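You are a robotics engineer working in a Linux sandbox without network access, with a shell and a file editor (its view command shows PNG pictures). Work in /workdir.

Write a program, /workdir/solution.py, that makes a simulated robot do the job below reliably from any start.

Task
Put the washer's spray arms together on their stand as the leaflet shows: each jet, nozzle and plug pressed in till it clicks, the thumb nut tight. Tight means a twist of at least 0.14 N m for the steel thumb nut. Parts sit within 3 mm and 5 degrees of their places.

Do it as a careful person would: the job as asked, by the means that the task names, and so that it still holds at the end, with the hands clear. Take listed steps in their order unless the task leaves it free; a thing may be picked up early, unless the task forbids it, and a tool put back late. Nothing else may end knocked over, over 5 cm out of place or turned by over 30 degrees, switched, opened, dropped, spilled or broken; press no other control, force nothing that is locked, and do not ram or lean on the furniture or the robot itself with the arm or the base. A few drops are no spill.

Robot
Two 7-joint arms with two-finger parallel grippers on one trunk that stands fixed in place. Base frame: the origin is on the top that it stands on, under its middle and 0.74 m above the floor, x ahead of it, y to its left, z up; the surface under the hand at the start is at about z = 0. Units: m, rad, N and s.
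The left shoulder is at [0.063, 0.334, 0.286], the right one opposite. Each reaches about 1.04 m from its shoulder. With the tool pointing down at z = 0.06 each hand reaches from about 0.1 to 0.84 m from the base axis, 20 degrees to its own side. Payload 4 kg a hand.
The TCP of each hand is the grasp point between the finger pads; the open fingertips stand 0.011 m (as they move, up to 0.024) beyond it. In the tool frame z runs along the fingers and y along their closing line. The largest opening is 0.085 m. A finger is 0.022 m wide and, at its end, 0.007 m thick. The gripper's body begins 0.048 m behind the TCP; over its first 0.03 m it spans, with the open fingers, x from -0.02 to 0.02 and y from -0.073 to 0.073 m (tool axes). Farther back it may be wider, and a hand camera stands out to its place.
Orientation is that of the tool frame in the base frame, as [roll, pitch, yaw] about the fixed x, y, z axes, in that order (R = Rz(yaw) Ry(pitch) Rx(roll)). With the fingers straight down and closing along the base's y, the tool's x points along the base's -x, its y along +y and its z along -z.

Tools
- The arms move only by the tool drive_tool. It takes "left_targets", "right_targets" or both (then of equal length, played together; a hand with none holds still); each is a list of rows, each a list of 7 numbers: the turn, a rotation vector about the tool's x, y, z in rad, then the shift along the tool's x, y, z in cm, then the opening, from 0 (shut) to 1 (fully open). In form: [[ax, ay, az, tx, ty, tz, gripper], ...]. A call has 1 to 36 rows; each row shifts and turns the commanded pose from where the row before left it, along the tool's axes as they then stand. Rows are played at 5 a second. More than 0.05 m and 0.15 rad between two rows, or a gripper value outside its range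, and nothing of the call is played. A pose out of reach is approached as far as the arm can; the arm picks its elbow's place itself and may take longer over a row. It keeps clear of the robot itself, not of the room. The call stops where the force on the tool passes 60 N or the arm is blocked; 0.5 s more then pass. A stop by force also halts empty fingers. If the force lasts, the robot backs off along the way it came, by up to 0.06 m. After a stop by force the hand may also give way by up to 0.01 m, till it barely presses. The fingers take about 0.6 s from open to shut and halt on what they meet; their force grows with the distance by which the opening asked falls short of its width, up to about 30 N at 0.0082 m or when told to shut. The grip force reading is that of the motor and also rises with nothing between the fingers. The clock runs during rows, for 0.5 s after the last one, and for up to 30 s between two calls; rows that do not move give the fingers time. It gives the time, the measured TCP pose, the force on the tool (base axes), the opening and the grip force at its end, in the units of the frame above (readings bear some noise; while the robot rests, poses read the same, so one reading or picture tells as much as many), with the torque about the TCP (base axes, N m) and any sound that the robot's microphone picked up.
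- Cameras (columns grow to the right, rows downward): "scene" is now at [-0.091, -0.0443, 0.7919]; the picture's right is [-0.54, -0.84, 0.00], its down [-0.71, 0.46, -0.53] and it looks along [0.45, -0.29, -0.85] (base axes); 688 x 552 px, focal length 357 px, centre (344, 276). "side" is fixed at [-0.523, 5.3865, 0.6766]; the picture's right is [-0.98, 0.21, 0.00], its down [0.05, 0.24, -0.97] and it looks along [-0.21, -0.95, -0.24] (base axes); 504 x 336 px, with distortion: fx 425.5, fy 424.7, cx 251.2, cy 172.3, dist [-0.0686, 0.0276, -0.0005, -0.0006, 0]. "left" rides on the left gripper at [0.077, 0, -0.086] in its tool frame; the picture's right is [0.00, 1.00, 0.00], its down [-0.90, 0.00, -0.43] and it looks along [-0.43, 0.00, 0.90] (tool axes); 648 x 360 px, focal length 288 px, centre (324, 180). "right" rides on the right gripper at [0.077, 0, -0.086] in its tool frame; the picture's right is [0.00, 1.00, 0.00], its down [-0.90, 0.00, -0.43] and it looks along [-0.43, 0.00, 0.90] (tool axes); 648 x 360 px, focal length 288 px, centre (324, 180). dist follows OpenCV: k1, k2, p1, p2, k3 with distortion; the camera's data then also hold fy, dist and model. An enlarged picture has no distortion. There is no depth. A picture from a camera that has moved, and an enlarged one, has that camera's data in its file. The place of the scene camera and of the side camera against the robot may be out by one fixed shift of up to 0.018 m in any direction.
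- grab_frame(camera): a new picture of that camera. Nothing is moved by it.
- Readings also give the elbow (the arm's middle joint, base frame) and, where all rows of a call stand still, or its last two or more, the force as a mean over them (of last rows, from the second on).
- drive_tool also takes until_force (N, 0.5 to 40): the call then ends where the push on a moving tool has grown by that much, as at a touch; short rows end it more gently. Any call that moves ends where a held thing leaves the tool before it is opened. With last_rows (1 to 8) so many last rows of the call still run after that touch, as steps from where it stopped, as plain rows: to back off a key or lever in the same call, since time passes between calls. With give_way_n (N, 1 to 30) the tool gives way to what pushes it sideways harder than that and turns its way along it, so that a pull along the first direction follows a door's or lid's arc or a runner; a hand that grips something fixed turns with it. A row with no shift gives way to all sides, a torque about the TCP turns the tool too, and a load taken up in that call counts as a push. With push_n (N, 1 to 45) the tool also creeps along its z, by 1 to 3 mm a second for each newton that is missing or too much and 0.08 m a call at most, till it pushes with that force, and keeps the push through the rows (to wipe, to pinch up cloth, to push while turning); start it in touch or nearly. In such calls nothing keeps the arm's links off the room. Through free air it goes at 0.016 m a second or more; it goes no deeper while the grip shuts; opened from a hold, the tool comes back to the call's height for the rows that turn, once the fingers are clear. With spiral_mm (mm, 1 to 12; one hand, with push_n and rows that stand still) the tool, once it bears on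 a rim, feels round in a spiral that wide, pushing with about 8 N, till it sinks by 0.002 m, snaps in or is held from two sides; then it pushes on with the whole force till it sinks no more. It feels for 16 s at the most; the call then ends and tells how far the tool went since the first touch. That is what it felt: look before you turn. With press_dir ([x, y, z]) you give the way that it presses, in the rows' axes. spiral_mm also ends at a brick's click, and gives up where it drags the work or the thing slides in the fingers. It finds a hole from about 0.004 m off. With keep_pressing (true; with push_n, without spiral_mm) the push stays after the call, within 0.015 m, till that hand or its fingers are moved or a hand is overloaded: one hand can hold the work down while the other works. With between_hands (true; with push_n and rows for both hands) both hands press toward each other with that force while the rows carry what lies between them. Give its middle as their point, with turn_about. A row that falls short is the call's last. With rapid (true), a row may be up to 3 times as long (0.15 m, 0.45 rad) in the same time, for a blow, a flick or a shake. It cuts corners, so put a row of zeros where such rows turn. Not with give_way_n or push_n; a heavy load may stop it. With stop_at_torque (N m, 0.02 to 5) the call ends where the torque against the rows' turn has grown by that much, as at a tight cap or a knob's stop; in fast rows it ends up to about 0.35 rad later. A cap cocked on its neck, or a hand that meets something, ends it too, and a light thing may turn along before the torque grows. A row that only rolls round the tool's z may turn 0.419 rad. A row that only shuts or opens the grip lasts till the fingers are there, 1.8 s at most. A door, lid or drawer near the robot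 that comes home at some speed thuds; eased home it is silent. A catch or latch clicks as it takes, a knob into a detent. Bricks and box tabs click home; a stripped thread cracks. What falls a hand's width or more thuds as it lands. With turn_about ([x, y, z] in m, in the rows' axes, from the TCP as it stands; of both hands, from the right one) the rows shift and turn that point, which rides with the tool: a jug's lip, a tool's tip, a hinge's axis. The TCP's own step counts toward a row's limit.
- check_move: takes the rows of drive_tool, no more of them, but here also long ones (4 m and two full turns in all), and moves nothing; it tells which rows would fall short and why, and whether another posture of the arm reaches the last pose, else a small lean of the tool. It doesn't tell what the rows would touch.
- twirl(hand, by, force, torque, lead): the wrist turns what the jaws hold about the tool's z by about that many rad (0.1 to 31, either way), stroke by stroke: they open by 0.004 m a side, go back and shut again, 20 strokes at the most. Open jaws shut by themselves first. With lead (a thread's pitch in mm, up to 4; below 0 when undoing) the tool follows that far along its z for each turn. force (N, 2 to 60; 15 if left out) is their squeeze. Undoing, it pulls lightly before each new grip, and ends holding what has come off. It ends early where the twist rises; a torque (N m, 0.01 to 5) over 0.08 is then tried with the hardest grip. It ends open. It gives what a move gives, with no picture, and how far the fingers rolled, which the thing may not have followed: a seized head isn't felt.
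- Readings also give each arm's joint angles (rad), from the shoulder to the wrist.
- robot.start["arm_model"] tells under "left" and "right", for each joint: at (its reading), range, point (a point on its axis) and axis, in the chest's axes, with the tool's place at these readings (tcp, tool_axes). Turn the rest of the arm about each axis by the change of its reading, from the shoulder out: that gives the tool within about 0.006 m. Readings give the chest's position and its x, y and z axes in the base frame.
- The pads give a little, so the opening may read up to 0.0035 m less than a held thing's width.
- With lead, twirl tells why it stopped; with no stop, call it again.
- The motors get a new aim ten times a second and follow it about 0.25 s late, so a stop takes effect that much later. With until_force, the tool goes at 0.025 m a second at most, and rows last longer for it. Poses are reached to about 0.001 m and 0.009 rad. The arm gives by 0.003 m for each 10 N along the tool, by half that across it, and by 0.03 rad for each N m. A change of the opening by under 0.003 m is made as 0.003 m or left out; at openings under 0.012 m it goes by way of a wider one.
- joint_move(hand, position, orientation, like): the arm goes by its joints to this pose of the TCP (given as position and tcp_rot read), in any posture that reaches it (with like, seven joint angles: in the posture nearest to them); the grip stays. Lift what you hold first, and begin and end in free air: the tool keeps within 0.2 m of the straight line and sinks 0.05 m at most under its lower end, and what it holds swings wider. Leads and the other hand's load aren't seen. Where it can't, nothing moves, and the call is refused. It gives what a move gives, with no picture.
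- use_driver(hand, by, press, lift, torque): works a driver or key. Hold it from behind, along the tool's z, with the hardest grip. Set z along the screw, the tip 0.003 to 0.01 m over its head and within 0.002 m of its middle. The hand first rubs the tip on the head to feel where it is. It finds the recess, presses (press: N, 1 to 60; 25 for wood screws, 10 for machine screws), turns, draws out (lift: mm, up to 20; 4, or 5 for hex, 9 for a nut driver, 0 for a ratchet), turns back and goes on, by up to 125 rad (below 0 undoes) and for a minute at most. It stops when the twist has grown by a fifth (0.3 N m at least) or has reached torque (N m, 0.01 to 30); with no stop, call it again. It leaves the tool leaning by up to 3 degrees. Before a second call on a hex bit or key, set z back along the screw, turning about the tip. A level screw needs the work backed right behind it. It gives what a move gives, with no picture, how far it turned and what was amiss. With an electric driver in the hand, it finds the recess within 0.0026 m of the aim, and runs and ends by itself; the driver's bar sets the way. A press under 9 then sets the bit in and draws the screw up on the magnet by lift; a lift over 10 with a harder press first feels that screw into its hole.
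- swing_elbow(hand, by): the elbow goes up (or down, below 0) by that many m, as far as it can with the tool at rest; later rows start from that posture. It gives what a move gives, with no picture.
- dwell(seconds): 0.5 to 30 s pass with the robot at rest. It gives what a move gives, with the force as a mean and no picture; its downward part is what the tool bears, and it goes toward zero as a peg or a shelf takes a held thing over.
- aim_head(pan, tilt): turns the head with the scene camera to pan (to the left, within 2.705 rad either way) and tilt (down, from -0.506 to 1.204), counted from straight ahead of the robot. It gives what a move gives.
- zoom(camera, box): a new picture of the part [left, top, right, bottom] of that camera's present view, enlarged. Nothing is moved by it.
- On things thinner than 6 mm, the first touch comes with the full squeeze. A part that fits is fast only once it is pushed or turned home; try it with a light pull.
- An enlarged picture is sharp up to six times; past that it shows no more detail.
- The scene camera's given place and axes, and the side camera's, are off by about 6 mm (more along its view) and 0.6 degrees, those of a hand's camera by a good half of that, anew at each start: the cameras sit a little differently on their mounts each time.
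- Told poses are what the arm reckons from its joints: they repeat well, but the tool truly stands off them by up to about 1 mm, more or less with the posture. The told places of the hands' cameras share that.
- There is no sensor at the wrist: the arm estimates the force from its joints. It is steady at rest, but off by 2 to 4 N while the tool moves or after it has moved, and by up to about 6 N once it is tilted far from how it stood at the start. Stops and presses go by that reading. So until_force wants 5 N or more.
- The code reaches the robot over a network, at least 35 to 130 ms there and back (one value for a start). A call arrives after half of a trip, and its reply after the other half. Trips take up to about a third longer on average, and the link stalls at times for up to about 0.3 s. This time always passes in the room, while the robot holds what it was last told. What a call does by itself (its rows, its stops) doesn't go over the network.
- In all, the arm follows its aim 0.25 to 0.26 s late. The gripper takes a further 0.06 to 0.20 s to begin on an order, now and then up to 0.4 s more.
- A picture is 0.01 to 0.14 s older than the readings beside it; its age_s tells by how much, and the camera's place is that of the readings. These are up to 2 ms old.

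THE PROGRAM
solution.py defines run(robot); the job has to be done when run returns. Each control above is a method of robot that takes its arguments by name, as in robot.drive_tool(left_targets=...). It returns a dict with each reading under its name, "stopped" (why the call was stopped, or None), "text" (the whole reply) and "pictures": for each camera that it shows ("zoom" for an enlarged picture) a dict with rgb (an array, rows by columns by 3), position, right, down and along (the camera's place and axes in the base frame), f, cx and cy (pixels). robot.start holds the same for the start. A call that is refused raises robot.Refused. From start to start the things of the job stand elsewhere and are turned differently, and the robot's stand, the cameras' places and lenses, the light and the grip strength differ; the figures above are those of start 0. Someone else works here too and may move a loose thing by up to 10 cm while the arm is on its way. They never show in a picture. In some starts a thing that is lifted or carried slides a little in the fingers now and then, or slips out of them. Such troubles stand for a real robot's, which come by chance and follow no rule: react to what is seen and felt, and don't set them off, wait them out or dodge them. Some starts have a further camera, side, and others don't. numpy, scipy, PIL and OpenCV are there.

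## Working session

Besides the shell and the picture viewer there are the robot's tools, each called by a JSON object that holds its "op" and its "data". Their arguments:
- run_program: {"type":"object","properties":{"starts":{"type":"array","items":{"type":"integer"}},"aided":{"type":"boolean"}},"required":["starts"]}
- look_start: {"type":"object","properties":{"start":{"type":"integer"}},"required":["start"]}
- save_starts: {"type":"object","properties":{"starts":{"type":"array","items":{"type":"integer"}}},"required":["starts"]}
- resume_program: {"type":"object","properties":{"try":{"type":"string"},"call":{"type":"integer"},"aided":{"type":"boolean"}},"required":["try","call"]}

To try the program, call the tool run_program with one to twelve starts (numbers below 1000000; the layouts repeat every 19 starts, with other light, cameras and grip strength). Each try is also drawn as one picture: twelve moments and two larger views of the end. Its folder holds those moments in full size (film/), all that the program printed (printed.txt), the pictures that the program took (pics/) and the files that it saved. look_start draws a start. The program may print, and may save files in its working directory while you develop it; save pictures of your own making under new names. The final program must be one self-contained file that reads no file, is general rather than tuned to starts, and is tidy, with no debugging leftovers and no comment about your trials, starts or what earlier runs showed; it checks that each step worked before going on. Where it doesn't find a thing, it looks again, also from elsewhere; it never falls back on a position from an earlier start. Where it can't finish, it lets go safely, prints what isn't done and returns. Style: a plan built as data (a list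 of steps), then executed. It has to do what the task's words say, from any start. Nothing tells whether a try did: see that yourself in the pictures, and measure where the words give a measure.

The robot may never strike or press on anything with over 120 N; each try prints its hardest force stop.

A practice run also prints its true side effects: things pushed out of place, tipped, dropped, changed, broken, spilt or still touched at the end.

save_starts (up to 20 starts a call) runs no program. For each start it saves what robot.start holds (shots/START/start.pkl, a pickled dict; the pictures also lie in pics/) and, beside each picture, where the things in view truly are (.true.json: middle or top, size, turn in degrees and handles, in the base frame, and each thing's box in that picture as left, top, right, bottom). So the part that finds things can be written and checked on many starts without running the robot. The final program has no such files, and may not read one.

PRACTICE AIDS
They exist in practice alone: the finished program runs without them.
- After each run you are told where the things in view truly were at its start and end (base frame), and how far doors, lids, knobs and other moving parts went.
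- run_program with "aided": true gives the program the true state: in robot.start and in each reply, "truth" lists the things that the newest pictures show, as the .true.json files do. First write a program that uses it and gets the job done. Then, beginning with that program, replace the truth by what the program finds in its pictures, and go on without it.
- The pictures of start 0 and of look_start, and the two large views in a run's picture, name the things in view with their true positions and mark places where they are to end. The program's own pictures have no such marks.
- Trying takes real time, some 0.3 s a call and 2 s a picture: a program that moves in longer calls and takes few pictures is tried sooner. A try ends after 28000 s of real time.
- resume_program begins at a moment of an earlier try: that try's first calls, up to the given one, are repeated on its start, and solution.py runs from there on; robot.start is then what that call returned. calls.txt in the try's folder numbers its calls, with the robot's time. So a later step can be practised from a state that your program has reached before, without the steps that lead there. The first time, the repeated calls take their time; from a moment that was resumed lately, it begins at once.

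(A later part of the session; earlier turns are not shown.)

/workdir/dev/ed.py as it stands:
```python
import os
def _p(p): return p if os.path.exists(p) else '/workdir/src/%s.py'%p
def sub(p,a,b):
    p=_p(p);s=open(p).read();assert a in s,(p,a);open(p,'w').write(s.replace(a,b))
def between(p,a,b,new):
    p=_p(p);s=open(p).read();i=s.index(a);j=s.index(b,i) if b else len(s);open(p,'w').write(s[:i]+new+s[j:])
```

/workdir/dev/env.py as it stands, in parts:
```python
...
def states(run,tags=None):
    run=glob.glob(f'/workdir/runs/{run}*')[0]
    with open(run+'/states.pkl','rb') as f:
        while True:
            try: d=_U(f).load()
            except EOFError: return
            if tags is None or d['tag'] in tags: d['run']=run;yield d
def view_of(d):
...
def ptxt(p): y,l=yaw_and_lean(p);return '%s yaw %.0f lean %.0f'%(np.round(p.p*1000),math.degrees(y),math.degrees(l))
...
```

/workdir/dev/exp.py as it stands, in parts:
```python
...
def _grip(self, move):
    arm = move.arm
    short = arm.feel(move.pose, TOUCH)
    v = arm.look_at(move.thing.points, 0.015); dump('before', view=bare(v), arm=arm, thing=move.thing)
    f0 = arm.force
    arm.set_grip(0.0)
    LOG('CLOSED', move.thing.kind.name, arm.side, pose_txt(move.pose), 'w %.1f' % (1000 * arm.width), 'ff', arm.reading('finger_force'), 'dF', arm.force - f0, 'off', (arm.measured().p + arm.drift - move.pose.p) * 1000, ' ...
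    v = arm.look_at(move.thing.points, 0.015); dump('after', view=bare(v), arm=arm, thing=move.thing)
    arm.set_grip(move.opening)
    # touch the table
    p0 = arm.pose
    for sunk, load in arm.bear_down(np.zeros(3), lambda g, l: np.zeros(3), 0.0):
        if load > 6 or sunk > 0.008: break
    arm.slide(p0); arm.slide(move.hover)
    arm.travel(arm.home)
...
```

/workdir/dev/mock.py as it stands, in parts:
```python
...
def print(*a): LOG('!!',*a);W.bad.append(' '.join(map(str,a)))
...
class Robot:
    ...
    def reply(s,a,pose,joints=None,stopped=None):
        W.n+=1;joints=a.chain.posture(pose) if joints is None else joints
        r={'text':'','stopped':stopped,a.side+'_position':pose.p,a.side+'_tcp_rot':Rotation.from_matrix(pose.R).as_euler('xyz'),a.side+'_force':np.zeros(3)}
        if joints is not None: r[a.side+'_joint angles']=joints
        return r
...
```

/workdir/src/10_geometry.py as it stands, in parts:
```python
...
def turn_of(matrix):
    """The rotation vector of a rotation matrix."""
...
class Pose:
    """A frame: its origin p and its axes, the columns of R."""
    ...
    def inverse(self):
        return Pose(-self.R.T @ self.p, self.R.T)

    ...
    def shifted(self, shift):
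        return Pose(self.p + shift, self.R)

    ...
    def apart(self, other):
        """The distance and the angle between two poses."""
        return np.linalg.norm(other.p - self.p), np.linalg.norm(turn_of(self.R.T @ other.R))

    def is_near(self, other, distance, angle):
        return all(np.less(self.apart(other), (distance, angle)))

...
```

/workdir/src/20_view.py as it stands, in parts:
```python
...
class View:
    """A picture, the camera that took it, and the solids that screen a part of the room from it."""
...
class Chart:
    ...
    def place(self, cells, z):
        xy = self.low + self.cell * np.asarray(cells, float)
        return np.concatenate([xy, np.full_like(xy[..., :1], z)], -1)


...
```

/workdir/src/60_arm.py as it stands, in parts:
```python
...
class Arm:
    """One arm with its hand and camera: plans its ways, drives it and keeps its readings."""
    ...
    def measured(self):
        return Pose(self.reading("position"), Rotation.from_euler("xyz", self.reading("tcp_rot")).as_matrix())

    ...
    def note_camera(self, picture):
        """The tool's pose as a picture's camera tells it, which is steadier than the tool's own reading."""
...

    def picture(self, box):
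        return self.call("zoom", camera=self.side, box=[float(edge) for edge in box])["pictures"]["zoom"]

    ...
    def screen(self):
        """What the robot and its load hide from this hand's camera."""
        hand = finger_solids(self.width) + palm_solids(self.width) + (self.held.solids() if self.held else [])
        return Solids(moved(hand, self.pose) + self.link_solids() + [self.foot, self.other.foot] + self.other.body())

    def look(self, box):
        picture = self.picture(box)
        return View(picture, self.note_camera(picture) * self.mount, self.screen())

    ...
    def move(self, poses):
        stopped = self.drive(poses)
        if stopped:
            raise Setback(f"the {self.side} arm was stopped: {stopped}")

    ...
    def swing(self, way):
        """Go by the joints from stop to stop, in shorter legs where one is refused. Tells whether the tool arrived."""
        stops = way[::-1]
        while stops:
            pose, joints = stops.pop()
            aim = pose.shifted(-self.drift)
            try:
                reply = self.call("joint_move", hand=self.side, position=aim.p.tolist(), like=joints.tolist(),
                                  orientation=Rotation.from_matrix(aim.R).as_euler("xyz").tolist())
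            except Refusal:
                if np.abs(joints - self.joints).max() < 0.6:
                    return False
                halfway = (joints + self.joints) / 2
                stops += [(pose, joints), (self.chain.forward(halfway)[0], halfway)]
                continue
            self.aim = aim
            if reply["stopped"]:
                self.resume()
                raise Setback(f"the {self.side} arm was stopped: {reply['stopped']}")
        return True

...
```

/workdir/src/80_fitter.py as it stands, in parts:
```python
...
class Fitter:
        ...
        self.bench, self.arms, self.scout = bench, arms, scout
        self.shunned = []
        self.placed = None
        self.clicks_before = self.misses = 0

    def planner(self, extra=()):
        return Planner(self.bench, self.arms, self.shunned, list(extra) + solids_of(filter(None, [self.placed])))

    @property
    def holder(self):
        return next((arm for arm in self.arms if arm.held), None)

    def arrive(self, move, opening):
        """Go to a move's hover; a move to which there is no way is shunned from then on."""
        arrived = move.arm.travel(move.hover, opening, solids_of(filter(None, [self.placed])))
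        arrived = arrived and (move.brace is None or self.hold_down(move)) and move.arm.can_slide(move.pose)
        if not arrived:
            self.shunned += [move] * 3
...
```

```bash
cd /workdir; cat > /tmp/a.py <<'E'
exec(open('dev/env.py').read())
for run in ['051_start38','051_start41']+['050_start%d'%s for s in (38,36,31)]:
    print(run)
    for k,d in enumerate(states(run,('hold','before','after'))):
        if run[:3]=='050' and k%6: continue
        a=d['arm'];tool=d['view'].eye*a.mount.inverse();m=a.measured()
        print(' ',d['n'],a.side,ptxt(tool),'cam-meas',np.round((tool.p-m.p)*1000,1),'in tool',np.round(tool.R.T@(tool.p-m.p)*1000,1),'meas-aim',np.round((m.p-a.aim.p)*1000,1),'rot',np.round(np.degrees(turn_of(tool.R@a.aim.R.T)),2))
E
python3 /tmp/a.py | cut -c1-190
```

```text
051_start38
  49 right [ 399. -878.   28.] yaw -120 lean -16 cam-meas [ 2.3  2.8 -3.5] in tool [-2.5 -0.6  4.3] meas-aim [0.  0.1 0.4] rot [ 0.11  0.11 -0.05]
  51 right [ 399. -878.   30.] yaw -120 lean -16 cam-meas [ 2.1  2.9 -3.3] in tool [-2.5 -0.3  4.1] meas-aim [ 0.5 -0.   1.4] rot [ 0.08  0.07 -0.04]
  74 right [ 397. -882.   26.] yaw -120 lean -15 cam-meas [ 2.7  2.6 -3. ] in tool [-2.7 -1.   3.9] meas-aim [-0.1  0.  -0. ] rot [-0.02  0.08  0.02]
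  76 right [ 397. -882.   26.] yaw -120 lean -15 cam-meas [ 2.7  2.7 -3.1] in tool [-2.7 -1.   3.9] meas-aim [-0.1 -0.1  0.3] rot [-0.04  0.08  0.01]
  98 right [ 397. -881.   28.] yaw -120 lean -16 cam-meas [ 2.4  2.8 -2.8] in tool [-2.7 -0.7  3.7] meas-aim [-0.   0.8  0.3] rot [ 0.1   0.04 -0.11]
  100 right [ 397. -883.   31.] yaw -120 lean -15 cam-meas [ 2.3  2.8 -3.2] in tool [-2.6 -0.6  4.1] meas-aim [ 0.2 -0.6  3.8] rot [-0.14 -0.01 -0.13]
  120 right [ 378. -869.   27.] yaw -120 lean -16 cam-meas [ 2.4  2.7 -3.3] in tool [-2.5 -0.7  4.1] meas-aim [-0.1  0.4 -0.3] rot [ 0.11  0.09 -0.08]
  122 right [ 378. -870.   31.] yaw -120 lean -15 cam-meas [ 2.2  2.9 -3.2] in tool [-2.6 -0.5  4. ] meas-aim [ 0.5 -1.   3.3] rot [-0.18 -0.   -0.08]
  144 right [ 361. -856.   24.] yaw -165 lean -15 cam-meas [ 3.3  1.5 -2.9] in tool [-2.7  0.6  3.7] meas-aim [0.3 0.1 0.1] rot [-0.04  0.02  0.08]
  146 right [ 361. -856.   25.] yaw -165 lean -15 cam-meas [ 3.4  1.3 -3.1] in tool [-2.6  0.4  4. ] meas-aim [0.2 0.1 0.8] rot [-0.07  0.02  0.07]
051_start41
  57 right [ 488. -431.   28.] yaw -75 lean -15 cam-meas [ 0.9  0.1 -0.7] in tool [ 0.3 -0.9  0.6] meas-aim [ 0.4 -0.2  0.5] rot [ 0.01 -0.07  0.08]
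  59 right [ 488. -431.   28.] yaw -75 lean -15 cam-meas [ 0.9  0.1 -0.7] in tool [ 0.3 -0.9  0.6] meas-aim [ 0.4 -0.3  0.6] rot [ 0.01 -0.09  0.08]
  78 right [ 487. -432.   28.] yaw -75 lean -15 cam-meas [ 1.1 -0.4 -0.7] in tool [ 0.9 -1.   0.5] meas-aim [-0.5 -0.   0.6] rot [-0.21 -0.12  0.05]
  80 right [ 487. -432.   28.] yaw -75 lean -15 cam-meas [ 1.3 -0.4 -0.6] in tool [ 0.9 -1.1  0.4] meas-aim [-0.7  0.1  0.4] rot [-0.21 -0.1   0.05]
  99 right [ 487. -431.   27.] yaw -75 lean -16 cam-meas [ 1.2 -0.  -0.8] in tool [ 0.6 -1.2  0.7] meas-aim [-0.2 -0.2  0.2] rot [ 0.06 -0.07 -0.11]
  101 right [ 487. -431.   28.] yaw -75 lean -15 cam-meas [ 1.2 -0.1 -0.9] in tool [ 0.6 -1.2  0.8] meas-aim [-0.2 -0.2  0.5] rot [ 0.05 -0.07 -0.11]
  121 right [ 488. -430.   28.] yaw -75 lean -15 cam-meas [ 1.  -0.3 -0.4] in tool [ 0.7 -0.9  0.3] meas-aim [ 0.4  0.6 -0.1] rot [-0.14 -0.16  0.08]
  123 right [ 488. -431.   28.] yaw -75 lean -15 cam-meas [ 0.9 -0.3 -0.5] in tool [ 0.6 -0.8  0.4] meas-aim [0.6 0.4 0.2] rot [-0.16 -0.22  0.07]
  142 right [ 489. -430.   28.] yaw -75 lean -15 cam-meas [ 1.2 -0.2 -0.7] in tool [ 0.7 -1.1  0.5] meas-aim [0.4 0.6 1. ] rot [-0.04 -0.11 -0.01]
  144 right [ 489. -430.   28.] yaw -75 lean -15 cam-meas [ 1.3 -0.2 -0.7] in tool [ 0.7 -1.2  0.5] meas-aim [0.3 0.6 1.1] rot [-0.05 -0.1  -0.01]
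  163 right [ 375. -533.   26.] yaw 90 lean 52 cam-meas [ 1.1 -0.8 -0.8] in tool [-1.1  1.1 -0.2] meas-aim [-0.   0.1  0.5] rot [-0.01  0.18  0.22]
  165 right [ 375. -533.   26.] yaw 90 lean 52 cam-meas [ 1.  -0.8 -0.8] in tool [-1.1  1.  -0.2] meas-aim [0.1 0.  0.5] rot [-0.02  0.17  0.22]
  181 right [ 379. -533.   25.] yaw 89 lean 51 cam-meas [ 1.3 -0.7 -0.6] in tool [-0.9  1.3 -0.1] meas-aim [-0.7 -0.1  0.1] rot [-0.14  0.19  0.03]
  183 right [ 379. -533.   25.] yaw 89 lean 51 cam-meas [ 1.2 -0.7 -0.6] in tool [-0.9  1.2 -0.2] meas-aim [-0.6 -0.1  0.2] rot [-0.16  0.18  0.03]
  199 right [ 379. -533.   25.] yaw 92 lean 51 cam-meas [ 1.4 -0.3 -0.9] in tool [-0.9  1.4  0.3] meas-aim [ 0.1 -0.3  0.3] rot [-0.1   0.08 -0.08]
  201 right [ 379. -532.   25.] yaw 92 lean 51 cam-meas [ 1.3 -0.6 -0.9] in tool [-1.1  1.3  0.1] meas-aim [0.3 0.2 0.3] rot [-0.1   0.08 -0.06]
  217 right [ 379. -532.   25.] yaw 91 lean 51 cam-meas [ 1.7 -1.  -0.4] in tool [-1.   1.7 -0.5] meas-aim [-0.3  0.3  0.1] rot [-0.19  0.08  0.22]
  219 right [ 379. -532.   25.] yaw 91 lean 51 cam-meas [ 1.7 -0.9 -0.6] in tool [-1.1  1.6 -0.3] meas-aim [-0.2  0.1  0.4] rot [-0.2   0.08  0.21]
  235 right [ 379. -532.   24.] yaw 91 lean 51 cam-meas [ 1.2 -0.8 -0.9] in tool [-1.2  1.2 -0.1] meas-aim [-0.   0.6  0. ] rot [-0.15 -0.01  0.06]
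  237 right [ 379. -532.   25.] yaw 91 lean 51 cam-meas [ 1.2 -0.8 -0.9] in tool [-1.3  1.2 -0.1] meas-aim [-0.   0.5  0.2] rot [-0.17 -0.02  0.05]
050_start38
  106 right [ 376. -444.  165.] yaw 75 lean -39 cam-meas [-0.1 -2.6 -2.4] in tool [-0.5  0.5  3.4] meas-aim [ 0.1 -0.3  0.3] rot [ 0.06 -0.15 -0.04]
  174 right [ 386. -385.   79.] yaw 45 lean -38 cam-meas [-1.2 -1.9 -2.1] in tool [-0.4  0.5  3. ] meas-aim [0. 0. 0.] rot [-0.27  0.05 -0.03]
  274 left [ 385. -347.   85.] yaw 60 lean -39 cam-meas [-0.6  0.5  0.4] in tool [-0.2 -0.7 -0.4] meas-aim [0. 0. 0.] rot [-0.39  0.03  0.07]
  416 left [ 384. -313.   93.] yaw 60 lean -39 cam-meas [-0.6  0.7  0.4] in tool [ 0.  -0.9 -0.5] meas-aim [ 0.6 -0.3  0.2] rot [-0.17 -0.14 -0.33]
  510 right [ 366. -586.   77.] yaw -120 lean -39 cam-meas [ 3.   3.5 -2. ] in tool [-2.3 -0.8  4.4] meas-aim [0. 0. 0.] rot [ 0.45 -0.49 -0.02]
  606 right [ 375. -623.   91.] yaw -90 lean -45 cam-meas [ 0.9  4.2 -1.8] in tool [-1.6 -0.9  4.3] meas-aim [-0.1 -0.2  0.4] rot [ 0.31 -0.   -0.01]
  706 right [ 451. -447.  135.] yaw 15 lean -38 cam-meas [-2.2 -0.2 -2.3] in tool [-0.3 -0.4  3.1] meas-aim [-0.3 -0.5 -0.1] rot [-0.2  -0.13 -0.26]
  977 right [ 312. -466.  134.] yaw -105 lean -39 cam-meas [ 2.  4. -2.] in tool [-2.1 -0.9  4.3] meas-aim [-0.1  0.   0.3] rot [ 0.19 -0.05 -0.18]
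  1158 right [ 490. -464.  120.] yaw -60 lean -39 cam-meas [-1.1  3.9 -1.6] in tool [-2.  -1.   3.7] meas-aim [0. 0. 0.] rot [0.25 0.18 0.16]
050_start36
  119 right [ 372. -359.  164.] yaw -90 lean -39 cam-meas [-1.4  0.3 -0.2] in tool [-0.1  1.4  0.3] meas-aim [ 0.4 -0.8  0.2] rot [0.04 0.07 0.02]
  190 left [ 359. -290.   78.] yaw 165 lean -39 cam-meas [ 0.6 -0.8  0.5] in tool [-0.9 -0.6  0.1] meas-aim [0. 0. 0.] rot [-0.64 -0.65 -0.  ]
  303 right [ 369. -244.   92.] yaw 105 lean -38 cam-meas [-1.7 -1.4 -1.4] in tool [ 0.1 -2.   1.7] meas-aim [0.4 0.6 0.6] rot [ 0.31 -0.1   0.05]
  398 left [ 380. -423.   78.] yaw 75 lean -39 cam-meas [ 0.4 -0.8  0.4] in tool [-0.8  0.6  0.1] meas-aim [0. 0. 0.] rot [-0.97 -0.12 -0.14]
  522 right [ 370. -493.   83.] yaw -90 lean -46 cam-meas [-1.3 -0.2 -0.5] in tool [0.5 1.3 0.3] meas-aim [0. 0. 0.] rot [ 0.34 -0.08  0.08]
  631 left [ 364. -492.   93.] yaw 120 lean -38 cam-meas [ 0.7 -1.   0.1] in tool [-1.1  0.1  0.7] meas-aim [-0.2  0.1 -0.4] rot [-0.08  0.14  0.1 ]
  757 right [ 424. -370.  136.] yaw -105 lean -38 cam-meas [-1.3 -0.1 -0.5] in tool [0.7 1.3 0.2] meas-aim [ 0.1 -0.2 -0.1] rot [ 0.1  -0.01 -0.02]
  836 right [ 325. -334.  122.] yaw 60 lean -39 cam-meas [-1.5 -0.4 -1. ] in tool [-0.2 -1.1  1.5] meas-aim [0. 0. 0.] rot [-0.34  0.37 -0.1 ]
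  987 right [ 274. -365.  135.] yaw -60 lean -38 cam-meas [-1.9 -0.3 -0.8] in tool [-0.   1.8  1. ] meas-aim [0.2 0.4 0.8] rot [-0.06  0.   -0.11]
050_start31
  84 left [332. -99. 164.] yaw -150 lean 38 cam-meas [ 0.7 -0.3  0.2] in tool [-0.2 -0.6 -0.5] meas-aim [ 0.1  0.1 -0.7] rot [-0.15 -0.05  0.13]
  156 left [334. -30.  78.] yaw 60 lean -39 cam-meas [ 0.4 -0.4  0.3] in tool [-0.3  0.5 -0.1] meas-aim [0. 0. 0.] rot [-0.91 -0.12 -0.15]
  253 right [342. -14.  85.] yaw -0 lean -38 cam-meas [-1.1 -0.7 -0.6] in tool [-0.5  0.7  1.1] meas-aim [0. 0. 0.] rot [-0.02  0.3  -0.06]
  377 right [340.  26.  93.] yaw 15 lean -38 cam-meas [-0.9 -0.7 -0.6] in tool [-0.5  0.4  1.1] meas-aim [-0.1 -0.  -0.3] rot [-0.01 -0.15 -0.18]
  490 right [ 337. -236.   92.] yaw -45 lean -38 cam-meas [-0.9 -0.5 -0.5] in tool [0.1 1.  0.6] meas-aim [ 0.1 -0.3 -0.5] rot [-0.15 -0.08 -0.05]
  580 right [324.  68.  86.] yaw 105 lean -38 cam-meas [-0.7 -0.7 -0.4] in tool [-0.1 -0.8  0.6] meas-aim [0. 0. 0.] rot [-0.24 -0.16 -0.24]
  706 left [ 324. -101.  172.] yaw 150 lean -0 cam-meas [ 0.8 -0.8  0.3] in tool [-1.1 -0.3 -0.3] meas-aim [0.2 0.  0.2] rot [ 0.14 -0.09  0.21]
  778 left [ 368. -113.  121.] yaw -135 lean -45 cam-meas [ 0.8 -0.4  0.3] in tool [-0.4 -0.9  0. ] meas-aim [0. 0. 0.] rot [ 0.32 -0.68 -0.14]
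  896 left [434. -83. 135.] yaw 75 lean -38 cam-meas [ 0.6 -0.6  0.7] in tool [-0.7  0.7 -0.3] meas-aim [ 0.2  0.  -0.3] rot [-0.    0.   -0.23]
  994 left [234. -92. 124.] yaw 30 lean -38 cam-meas [ 0.5 -0.2  0.7] in tool [-0.2  0.4 -0.8] meas-aim [0. 0. 0.] rot [-0.3   0.21 -0.33]
```

```bash
cd /workdir; cat > /tmp/a.py <<'E'
exec(open('dev/env.py').read())
for s in range(31,43):
    last=None;D=[];M={'left':[],'right':[]}
    for d in states('050_start%d'%s,('hold',)):
        a=d['arm'];tool=d['view'].eye*a.mount.inverse();m=a.measured()
        e=np.r_[(tool.p-m.p)*1000,np.degrees(turn_of(tool.R@m.R.T))];M[a.side].append(e)
        if last and last[0]==a.side and last[1].is_near(m,.02,.1): D.append(e-last[2])
        last=(a.side,m,e)
    print(s,'noise',np.round(np.std(D,0)/1.41,2),'L',np.round(np.mean(M['left'],0),2) if M['left'] else '','R',np.round(np.mean(M['right'],0),2))
E
python3 /tmp/a.py | cut -c1-190; grep -n 'drift\|\.aim\|note_camera\|told_pose' src/*.py dev/hooks.py dev/mock.py dev/mockpatch.py dev/drop.py | cut -c1-170
```

```text
31 noise [0.18 0.17 0.18 0.04 0.04 0.05] L [ 0.63 -0.43  0.34 -0.02 -0.02 -0.02] R [-0.82 -0.66 -0.44 -0.02 -0.01 -0.03]
32 noise [0.17 0.15 0.2  0.04 0.04 0.04] L [-0.95  0.1   0.3   0.    0.06 -0.03] R [ 0.34  1.21 -0.62 -0.02  0.08 -0.04]
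33 noise [0.2  0.19 0.19 0.04 0.04 0.05] L [ 0.92 -0.32  0.25  0.05 -0.02  0.09] R [-0.88 -1.03 -0.62  0.07  0.01  0.11]
34 noise [0.19 0.2  0.34 0.04 0.05 0.06] L [-0.69 -0.44  0.29 -0.06  0.01 -0.06] R [-0.48  1.25 -0.48 -0.1   0.02 -0.05]
35 noise [0.13 0.19 0.18 0.04 0.03 0.04] L [-0.25  0.64  0.39 -0.08  0.03  0.01] R [ 1.2   0.07 -0.57 -0.05  0.02  0.03]
36 noise [0.18 0.21 0.29 0.04 0.04 0.08] L [ 0.48 -0.82  0.24  0.09 -0.02  0.04] R [-1.43 -0.2  -0.65  0.1  -0.    0.04]
37 noise [0.23 0.21 0.19 0.05 0.04 0.05] L [ 0.34 -0.83  0.29  0.04 -0.    0.05] R [-1.25 -0.21 -0.57  0.04  0.01  0.02]
38 noise [0.16 0.16 0.17 0.04 0.04 0.04] L [-0.72  0.44  0.35  0.03 -0.   -0.06] R [-0.13  1.97 -2.13  0.01  0.   -0.04]
39 noise [0.19 0.17 0.16 0.03 0.03 0.05] L [ 0.76  0.12  0.26  0.02 -0.01 -0.05] R [-0.1  -1.18 -0.55  0.05 -0.03 -0.02]
40 noise [0.19 0.17 0.19 0.04 0.05 0.04] L [ 0.71 -0.06  0.3  -0.03  0.03  0.  ] R [-0.27 -1.02 -0.43 -0.03  0.05  0.01]
41 noise [0.13 0.18 0.19 0.04 0.04 0.04] L [ 0.13  0.71  0.29 -0.07 -0.06  0.01] R [ 1.06 -0.37 -0.53 -0.07 -0.05  0.01]
42 noise [0.16 0.17 0.15 0.05 0.04 0.05] L [ 0.33  0.83  0.33 -0.04  0.04  0.01] R [ 0.95 -0.75 -0.48 -0.04  0.06 -0.01]
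src/20_view.py:7:def told_pose(picture):
src/60_arm.py:26:        self.aim, self.drift = self.measured(), np.zeros(3)
src/60_arm.py:31:        self.note_camera(readings["pictures"].get(side))
src/60_arm.py:44:        return self.aim.shifted(self.drift)
src/60_arm.py:69:    def note_camera(self, picture):
src/60_arm.py:73:        tool = told_pose(picture) * CAMERA_MOUNT.inverse()
src/60_arm.py:74:        if np.linalg.norm(tool.p - self.aim.p) < 0.005:
src/60_arm.py:75:            self.drift = tool.p - self.aim.p
src/60_arm.py:98:        return View(picture, self.note_camera(picture) * self.mount, self.screen())
src/60_arm.py:162:            self.aim = some[-1].shifted(-self.drift)
src/60_arm.py:172:        self.aim = Pose(measured.p, measured.R if self.aim.apart(measured)[1] > 0.012 else self.aim.R)
src/60_arm.py:185:        return float(np.linalg.norm(self.measured().p + self.drift - goal.p))
src/60_arm.py:206:        aim, drift = self.aim, self.drift
src/60_arm.py:207:        self.aim = Pose(self.measured().p, aim.R)
src/60_arm.py:211:            self.aim, self.drift = aim, drift
src/60_arm.py:242:            aim = pose.shifted(-self.drift)
src/60_arm.py:252:            self.aim = aim
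src/60_arm.py:263:        start, ways = self.aim, itertools.islice(router.ways(self.joints, self.pose, goal), 4)
src/60_arm.py:264:        return any(self.aim is start and self.swing(way) for way in ways)
src/80_fitter.py:288:                height = seat_hover(seat) + arm.measured().p[2] + arm.drift[2] - move.hover.p[2]
src/80_fitter.py:368:        felt = arm.measured().out(tip)[2] + arm.drift[2] - shown.out(crown)[2]
src/90_plan.py:45:            return View(picture, told_pose(picture), screen)
dev/mock.py:49:for a in arms: a.robot=robot;a.is_calibrated=True;a.load=a.pending=None;a.drift=np.zeros(3);a.aim=a.measured()
```

```bash
cd /workdir; python3 - <<'E'
exec(open('dev/ed.py').read())
A='60_arm'
sub(A,"        self.aim, self.drift = self.measured(), np.zeros(3)\n","        self.pose = self.measured()  # where the tool is taken to be: the rows of a move start from there\n")
sub(A,'''        self.note_camera(readings["pictures"].get(side))\n''','')
between(A,'''    @property
    def pose(self):''','''    @property
    def joints''','')
between(A,'    def note_camera','    def picture','')
sub(A,'''        picture = self.picture(box)
        return View(picture, self.note_camera(picture) * self.mount, self.screen())''','''        """An enlarged view, placed by the tool's reading, which is truer than the camera's told place."""
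        picture, tool = self.picture(box), self.measured()
        self.pose = Pose(tool.p, self.pose.R)
        return View(picture, tool * self.mount, self.screen())''')
sub(A,"self.aim = some[-1].shifted(-self.drift)","self.pose = some[-1]")
sub(A,"self.aim = Pose(measured.p, measured.R if self.aim.apart(measured)[1] > 0.012 else self.aim.R)","self.pose = Pose(measured.p, measured.R if self.pose.apart(measured)[1] > 0.012 else self.pose.R)")
sub(A,"self.measured().p + self.drift - goal.p","self.measured().p - goal.p")
sub(A,'''        aim, drift = self.aim, self.drift
        self.aim = Pose(self.measured().p, aim.R)''','''        told, self.pose = self.pose, Pose(self.measured().p, self.pose.R)''')
sub(A,"            self.aim, self.drift = aim, drift","            self.pose = told")
sub(A,"            aim = pose.shifted(-self.drift)\n","")
sub(A,"position=aim.p.tolist()","position=pose.p.tolist()")
sub(A,"from_matrix(aim.R)","from_matrix(pose.R)")
sub(A,"            self.aim = aim\n","            self.pose = pose\n")
sub(A,"start, ways = self.aim,","start, ways = self.pose,")
sub(A,"any(self.aim is start","any(self.pose is start")
sub('80_fitter'," + arm.drift[2]","")
sub('dev/mock.py',"a.drift=np.zeros(3);a.aim=a.measured()","a.pose=a.measured()")
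sub('dev/exp.py',"(arm.measured().p + arm.drift - move.pose.p) * 1000, 'drift', arm.drift * 1000,","(arm.measured().p - move.pose.p) * 1000,")
sub('dev/env.py',"            except EOFError: return\n            if tags","            except EOFError: return\n            if tags")
E
cat >> dev/env.py <<'E'
def _old_state(self,st):
    self.__dict__.update(st)
    if 'aim' in st: self.pose=st['aim'].shifted(st['drift'])
Arm.__setstate__=_old_state
E
grep -n 'aim\b\|drift' src/*.py; awk -F'[# ]' '$2>1370' runs/050_start38/log.txt | grep -v 'survey pic.*boards 2 $' | grep -v travel | cut -c1-180 | head -20;  awk -F'[# ]' '$2>890' runs/050_start42/log.txt | grep -v 'survey pic.*boards 2 $' | grep -v travel | cut -c1-180 | head -20
```

```text
src/52_bench.py:96:        """Take in a sighting: of things that claim the same room, a bar stays, or else the better seen one."""
#1372 2030s  gripped brass bush 0.00 cost 0.12 w 27.7
#1373 2032s >> joint_move {'hand': 'right', 'position': [0.3755736634177794, -0.4518419994737047, 0.16715615645251575], 'like': [-0.36517797695698684, 0.26929568476804766, 0.0, 2.0
#1373 2032s !! fit the brass bush: the right arm was stopped: stopped (right hand): the held thing left the tool; the commanded pose is now the measured one
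#1374 2033s !! the brass bush has slipped from the fingers
#1374 2033s  search brass bush 1 [ 0.5 -0.6  0.1]
#1381 2049s   survey pic 162 1.9s loose 2 boards 2 []
#1381 2049s  search brass bush 1 [ 0.5 -0.5  0. ]
#1384 2055s  berths 26 4.9s
#1384 2055s !! fit the brass bush: there is no way to take the brass bush
#1384 2055s  berths 26 4.6s
#1384 2055s  search brass bush 2 None
#1427 2188s !! fit the brass bush: there is no way to take the brass bush
#1427 2188s  berths 26 5.3s
#1427 2188s  search brass bush 2 None
#1471 2374s !! fit the brass bush: there is no way to take the brass bush
#1471 2374s  berths 26 8.4s
#1471 2374s  search brass bush 2 None
#1546 2669s !! fit the brass bush: there is no way to take the brass bush
#1546 2669s  berths 26 9.7s
#1546 2669s  search brass bush 2 None
#892 1427s  feel short 0.8 F [-0.7  0.1  1.7] w 26.0
#894 1429s  gripped red nozzle 0.90 cost 0.01 w 13.6
#896 1438s >> joint_move {'hand': 'left', 'position': [0.39407233420055515, -0.03968178707963694, 0.13556863353481347], 'like': [0.4597322397245049, 0.765534536203538, 0.0, 1.54226
#896 1438s !! fit the red nozzle: the left arm was stopped: stopped (left hand): the held thing left the tool; the commanded pose is now the measured one
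#897 1439s !! the red nozzle has slipped from the fingers
#897 1439s  search red nozzle 2 [ 0.3 -0.1  0.1]
#900 1444s  berths 492 8.5s
#904 1465s   survey pic 106 2.2s loose 4 boards 2 ['m0.89 [-0.2 -0.6  0.4] ']
#907 1474s  feel short 0.8 F [-0.6  0.4  2.7] w 34.8
#909 1476s  gripped red nozzle -0.27 cost 0.92 w 22.8
#913 1482s  feel short 0.2 F [-1.5  0.5  2.3] w 22.8
#915 1484s  laid down [  50.  -200.     6.9]
#920 1495s   survey pic 107 0.8s loose 4 boards 2 ['m0.88 [ 0.3 -0.5  0. ] ']
#924 1501s  feel short 0.5 F [0.5 0.1 0.7] w 26.0
#926 1503s  gripped red nozzle 0.90 cost 0.00 w 14.0
#939 1530s  bear right 1.4:0 2.6:0 3.4:0 4.9:1 5.2:2 5.2:6
#941 1530s   hold pic 108 sup 0.69 seen 0.85 size -0.2 moved [ 0.7 -0.4  0.4] [ 1.3 -0.4 -1. ] 
#941 1530s   seat pic 108 sup 0.85 seen 0.38 size -0.9 shift [-0.8  2.1  0.5] yaw 0.44
#944 1532s   hold pic 109 sup 0.72 seen 0.85 size -0.2 moved [ 0.1  0.1 -0. ] [-0.1  0.   0.1] 
#944 1532s   seat pic 109 sup 0.84 seen 0.36 size -0.7 shift [-0.8  2.1  0.2] yaw 0.37
```

```bash
cd /workdir && ls && ls dev src backup && wc -l src/* && ls runs | tail -20
```

```text
backup
dev
dump.py
pics
runs
shots
solution.py
src
start0
backup:
src_038
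src_041
src_043
src_044pre
src_049

dev:
base0.py
base1.py
build.sh
cal0.py
cover.py
det0.py
drop.py
ed.py
env.py
exp.py
fing.py
hooks.py
iktest.py
jm.py
jm2.py
layouts.py
meas.py
mock.py
mockpatch.py
mocks.sh
mont.py
near.py
noise.py
partfit.py
phys1.py
phys2.py
phys3.py
phys4.py
physbase.py
refused.py
short.py
show.sh
slips.py
standfit.py
stats.py
stop.py
survey_exp.py
t1.py
tri.py

src:
00_head.py
10_geometry.py
20_view.py
30_solids.py
32_shapes.py
34_fit.py
40_robot_model.py
42_router.py
50_parts.py
52_bench.py
54_detect.py
60_arm.py
62_grasps.py
70_scout.py
72_planner.py
74_gauges.py
80_fitter.py
90_plan.py
    14 src/00_head.py
   120 src/10_geometry.py
   111 src/20_view.py
   104 src/30_solids.py
   106 src/32_shapes.py
   119 src/34_fit.py
   137 src/40_robot_model.py
   112 src/42_router.py
   167 src/50_parts.py
   115 src/52_bench.py
   211 src/54_detect.py
   288 src/60_arm.py
   146 src/62_grasps.py
   118 src/70_scout.py
   273 src/72_planner.py
    77 src/74_gauges.py
   485 src/80_fitter.py
   118 src/90_plan.py
  2821 total
048_start1049
048_start20
049_start1015
049_start1025
049_start1041
049_start20
050_start31
050_start32
050_start33
050_start34
050_start35
050_start36
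050_start37
050_start38
050_start39
050_start40
050_start41
050_start42
051_start38
051_start41
```

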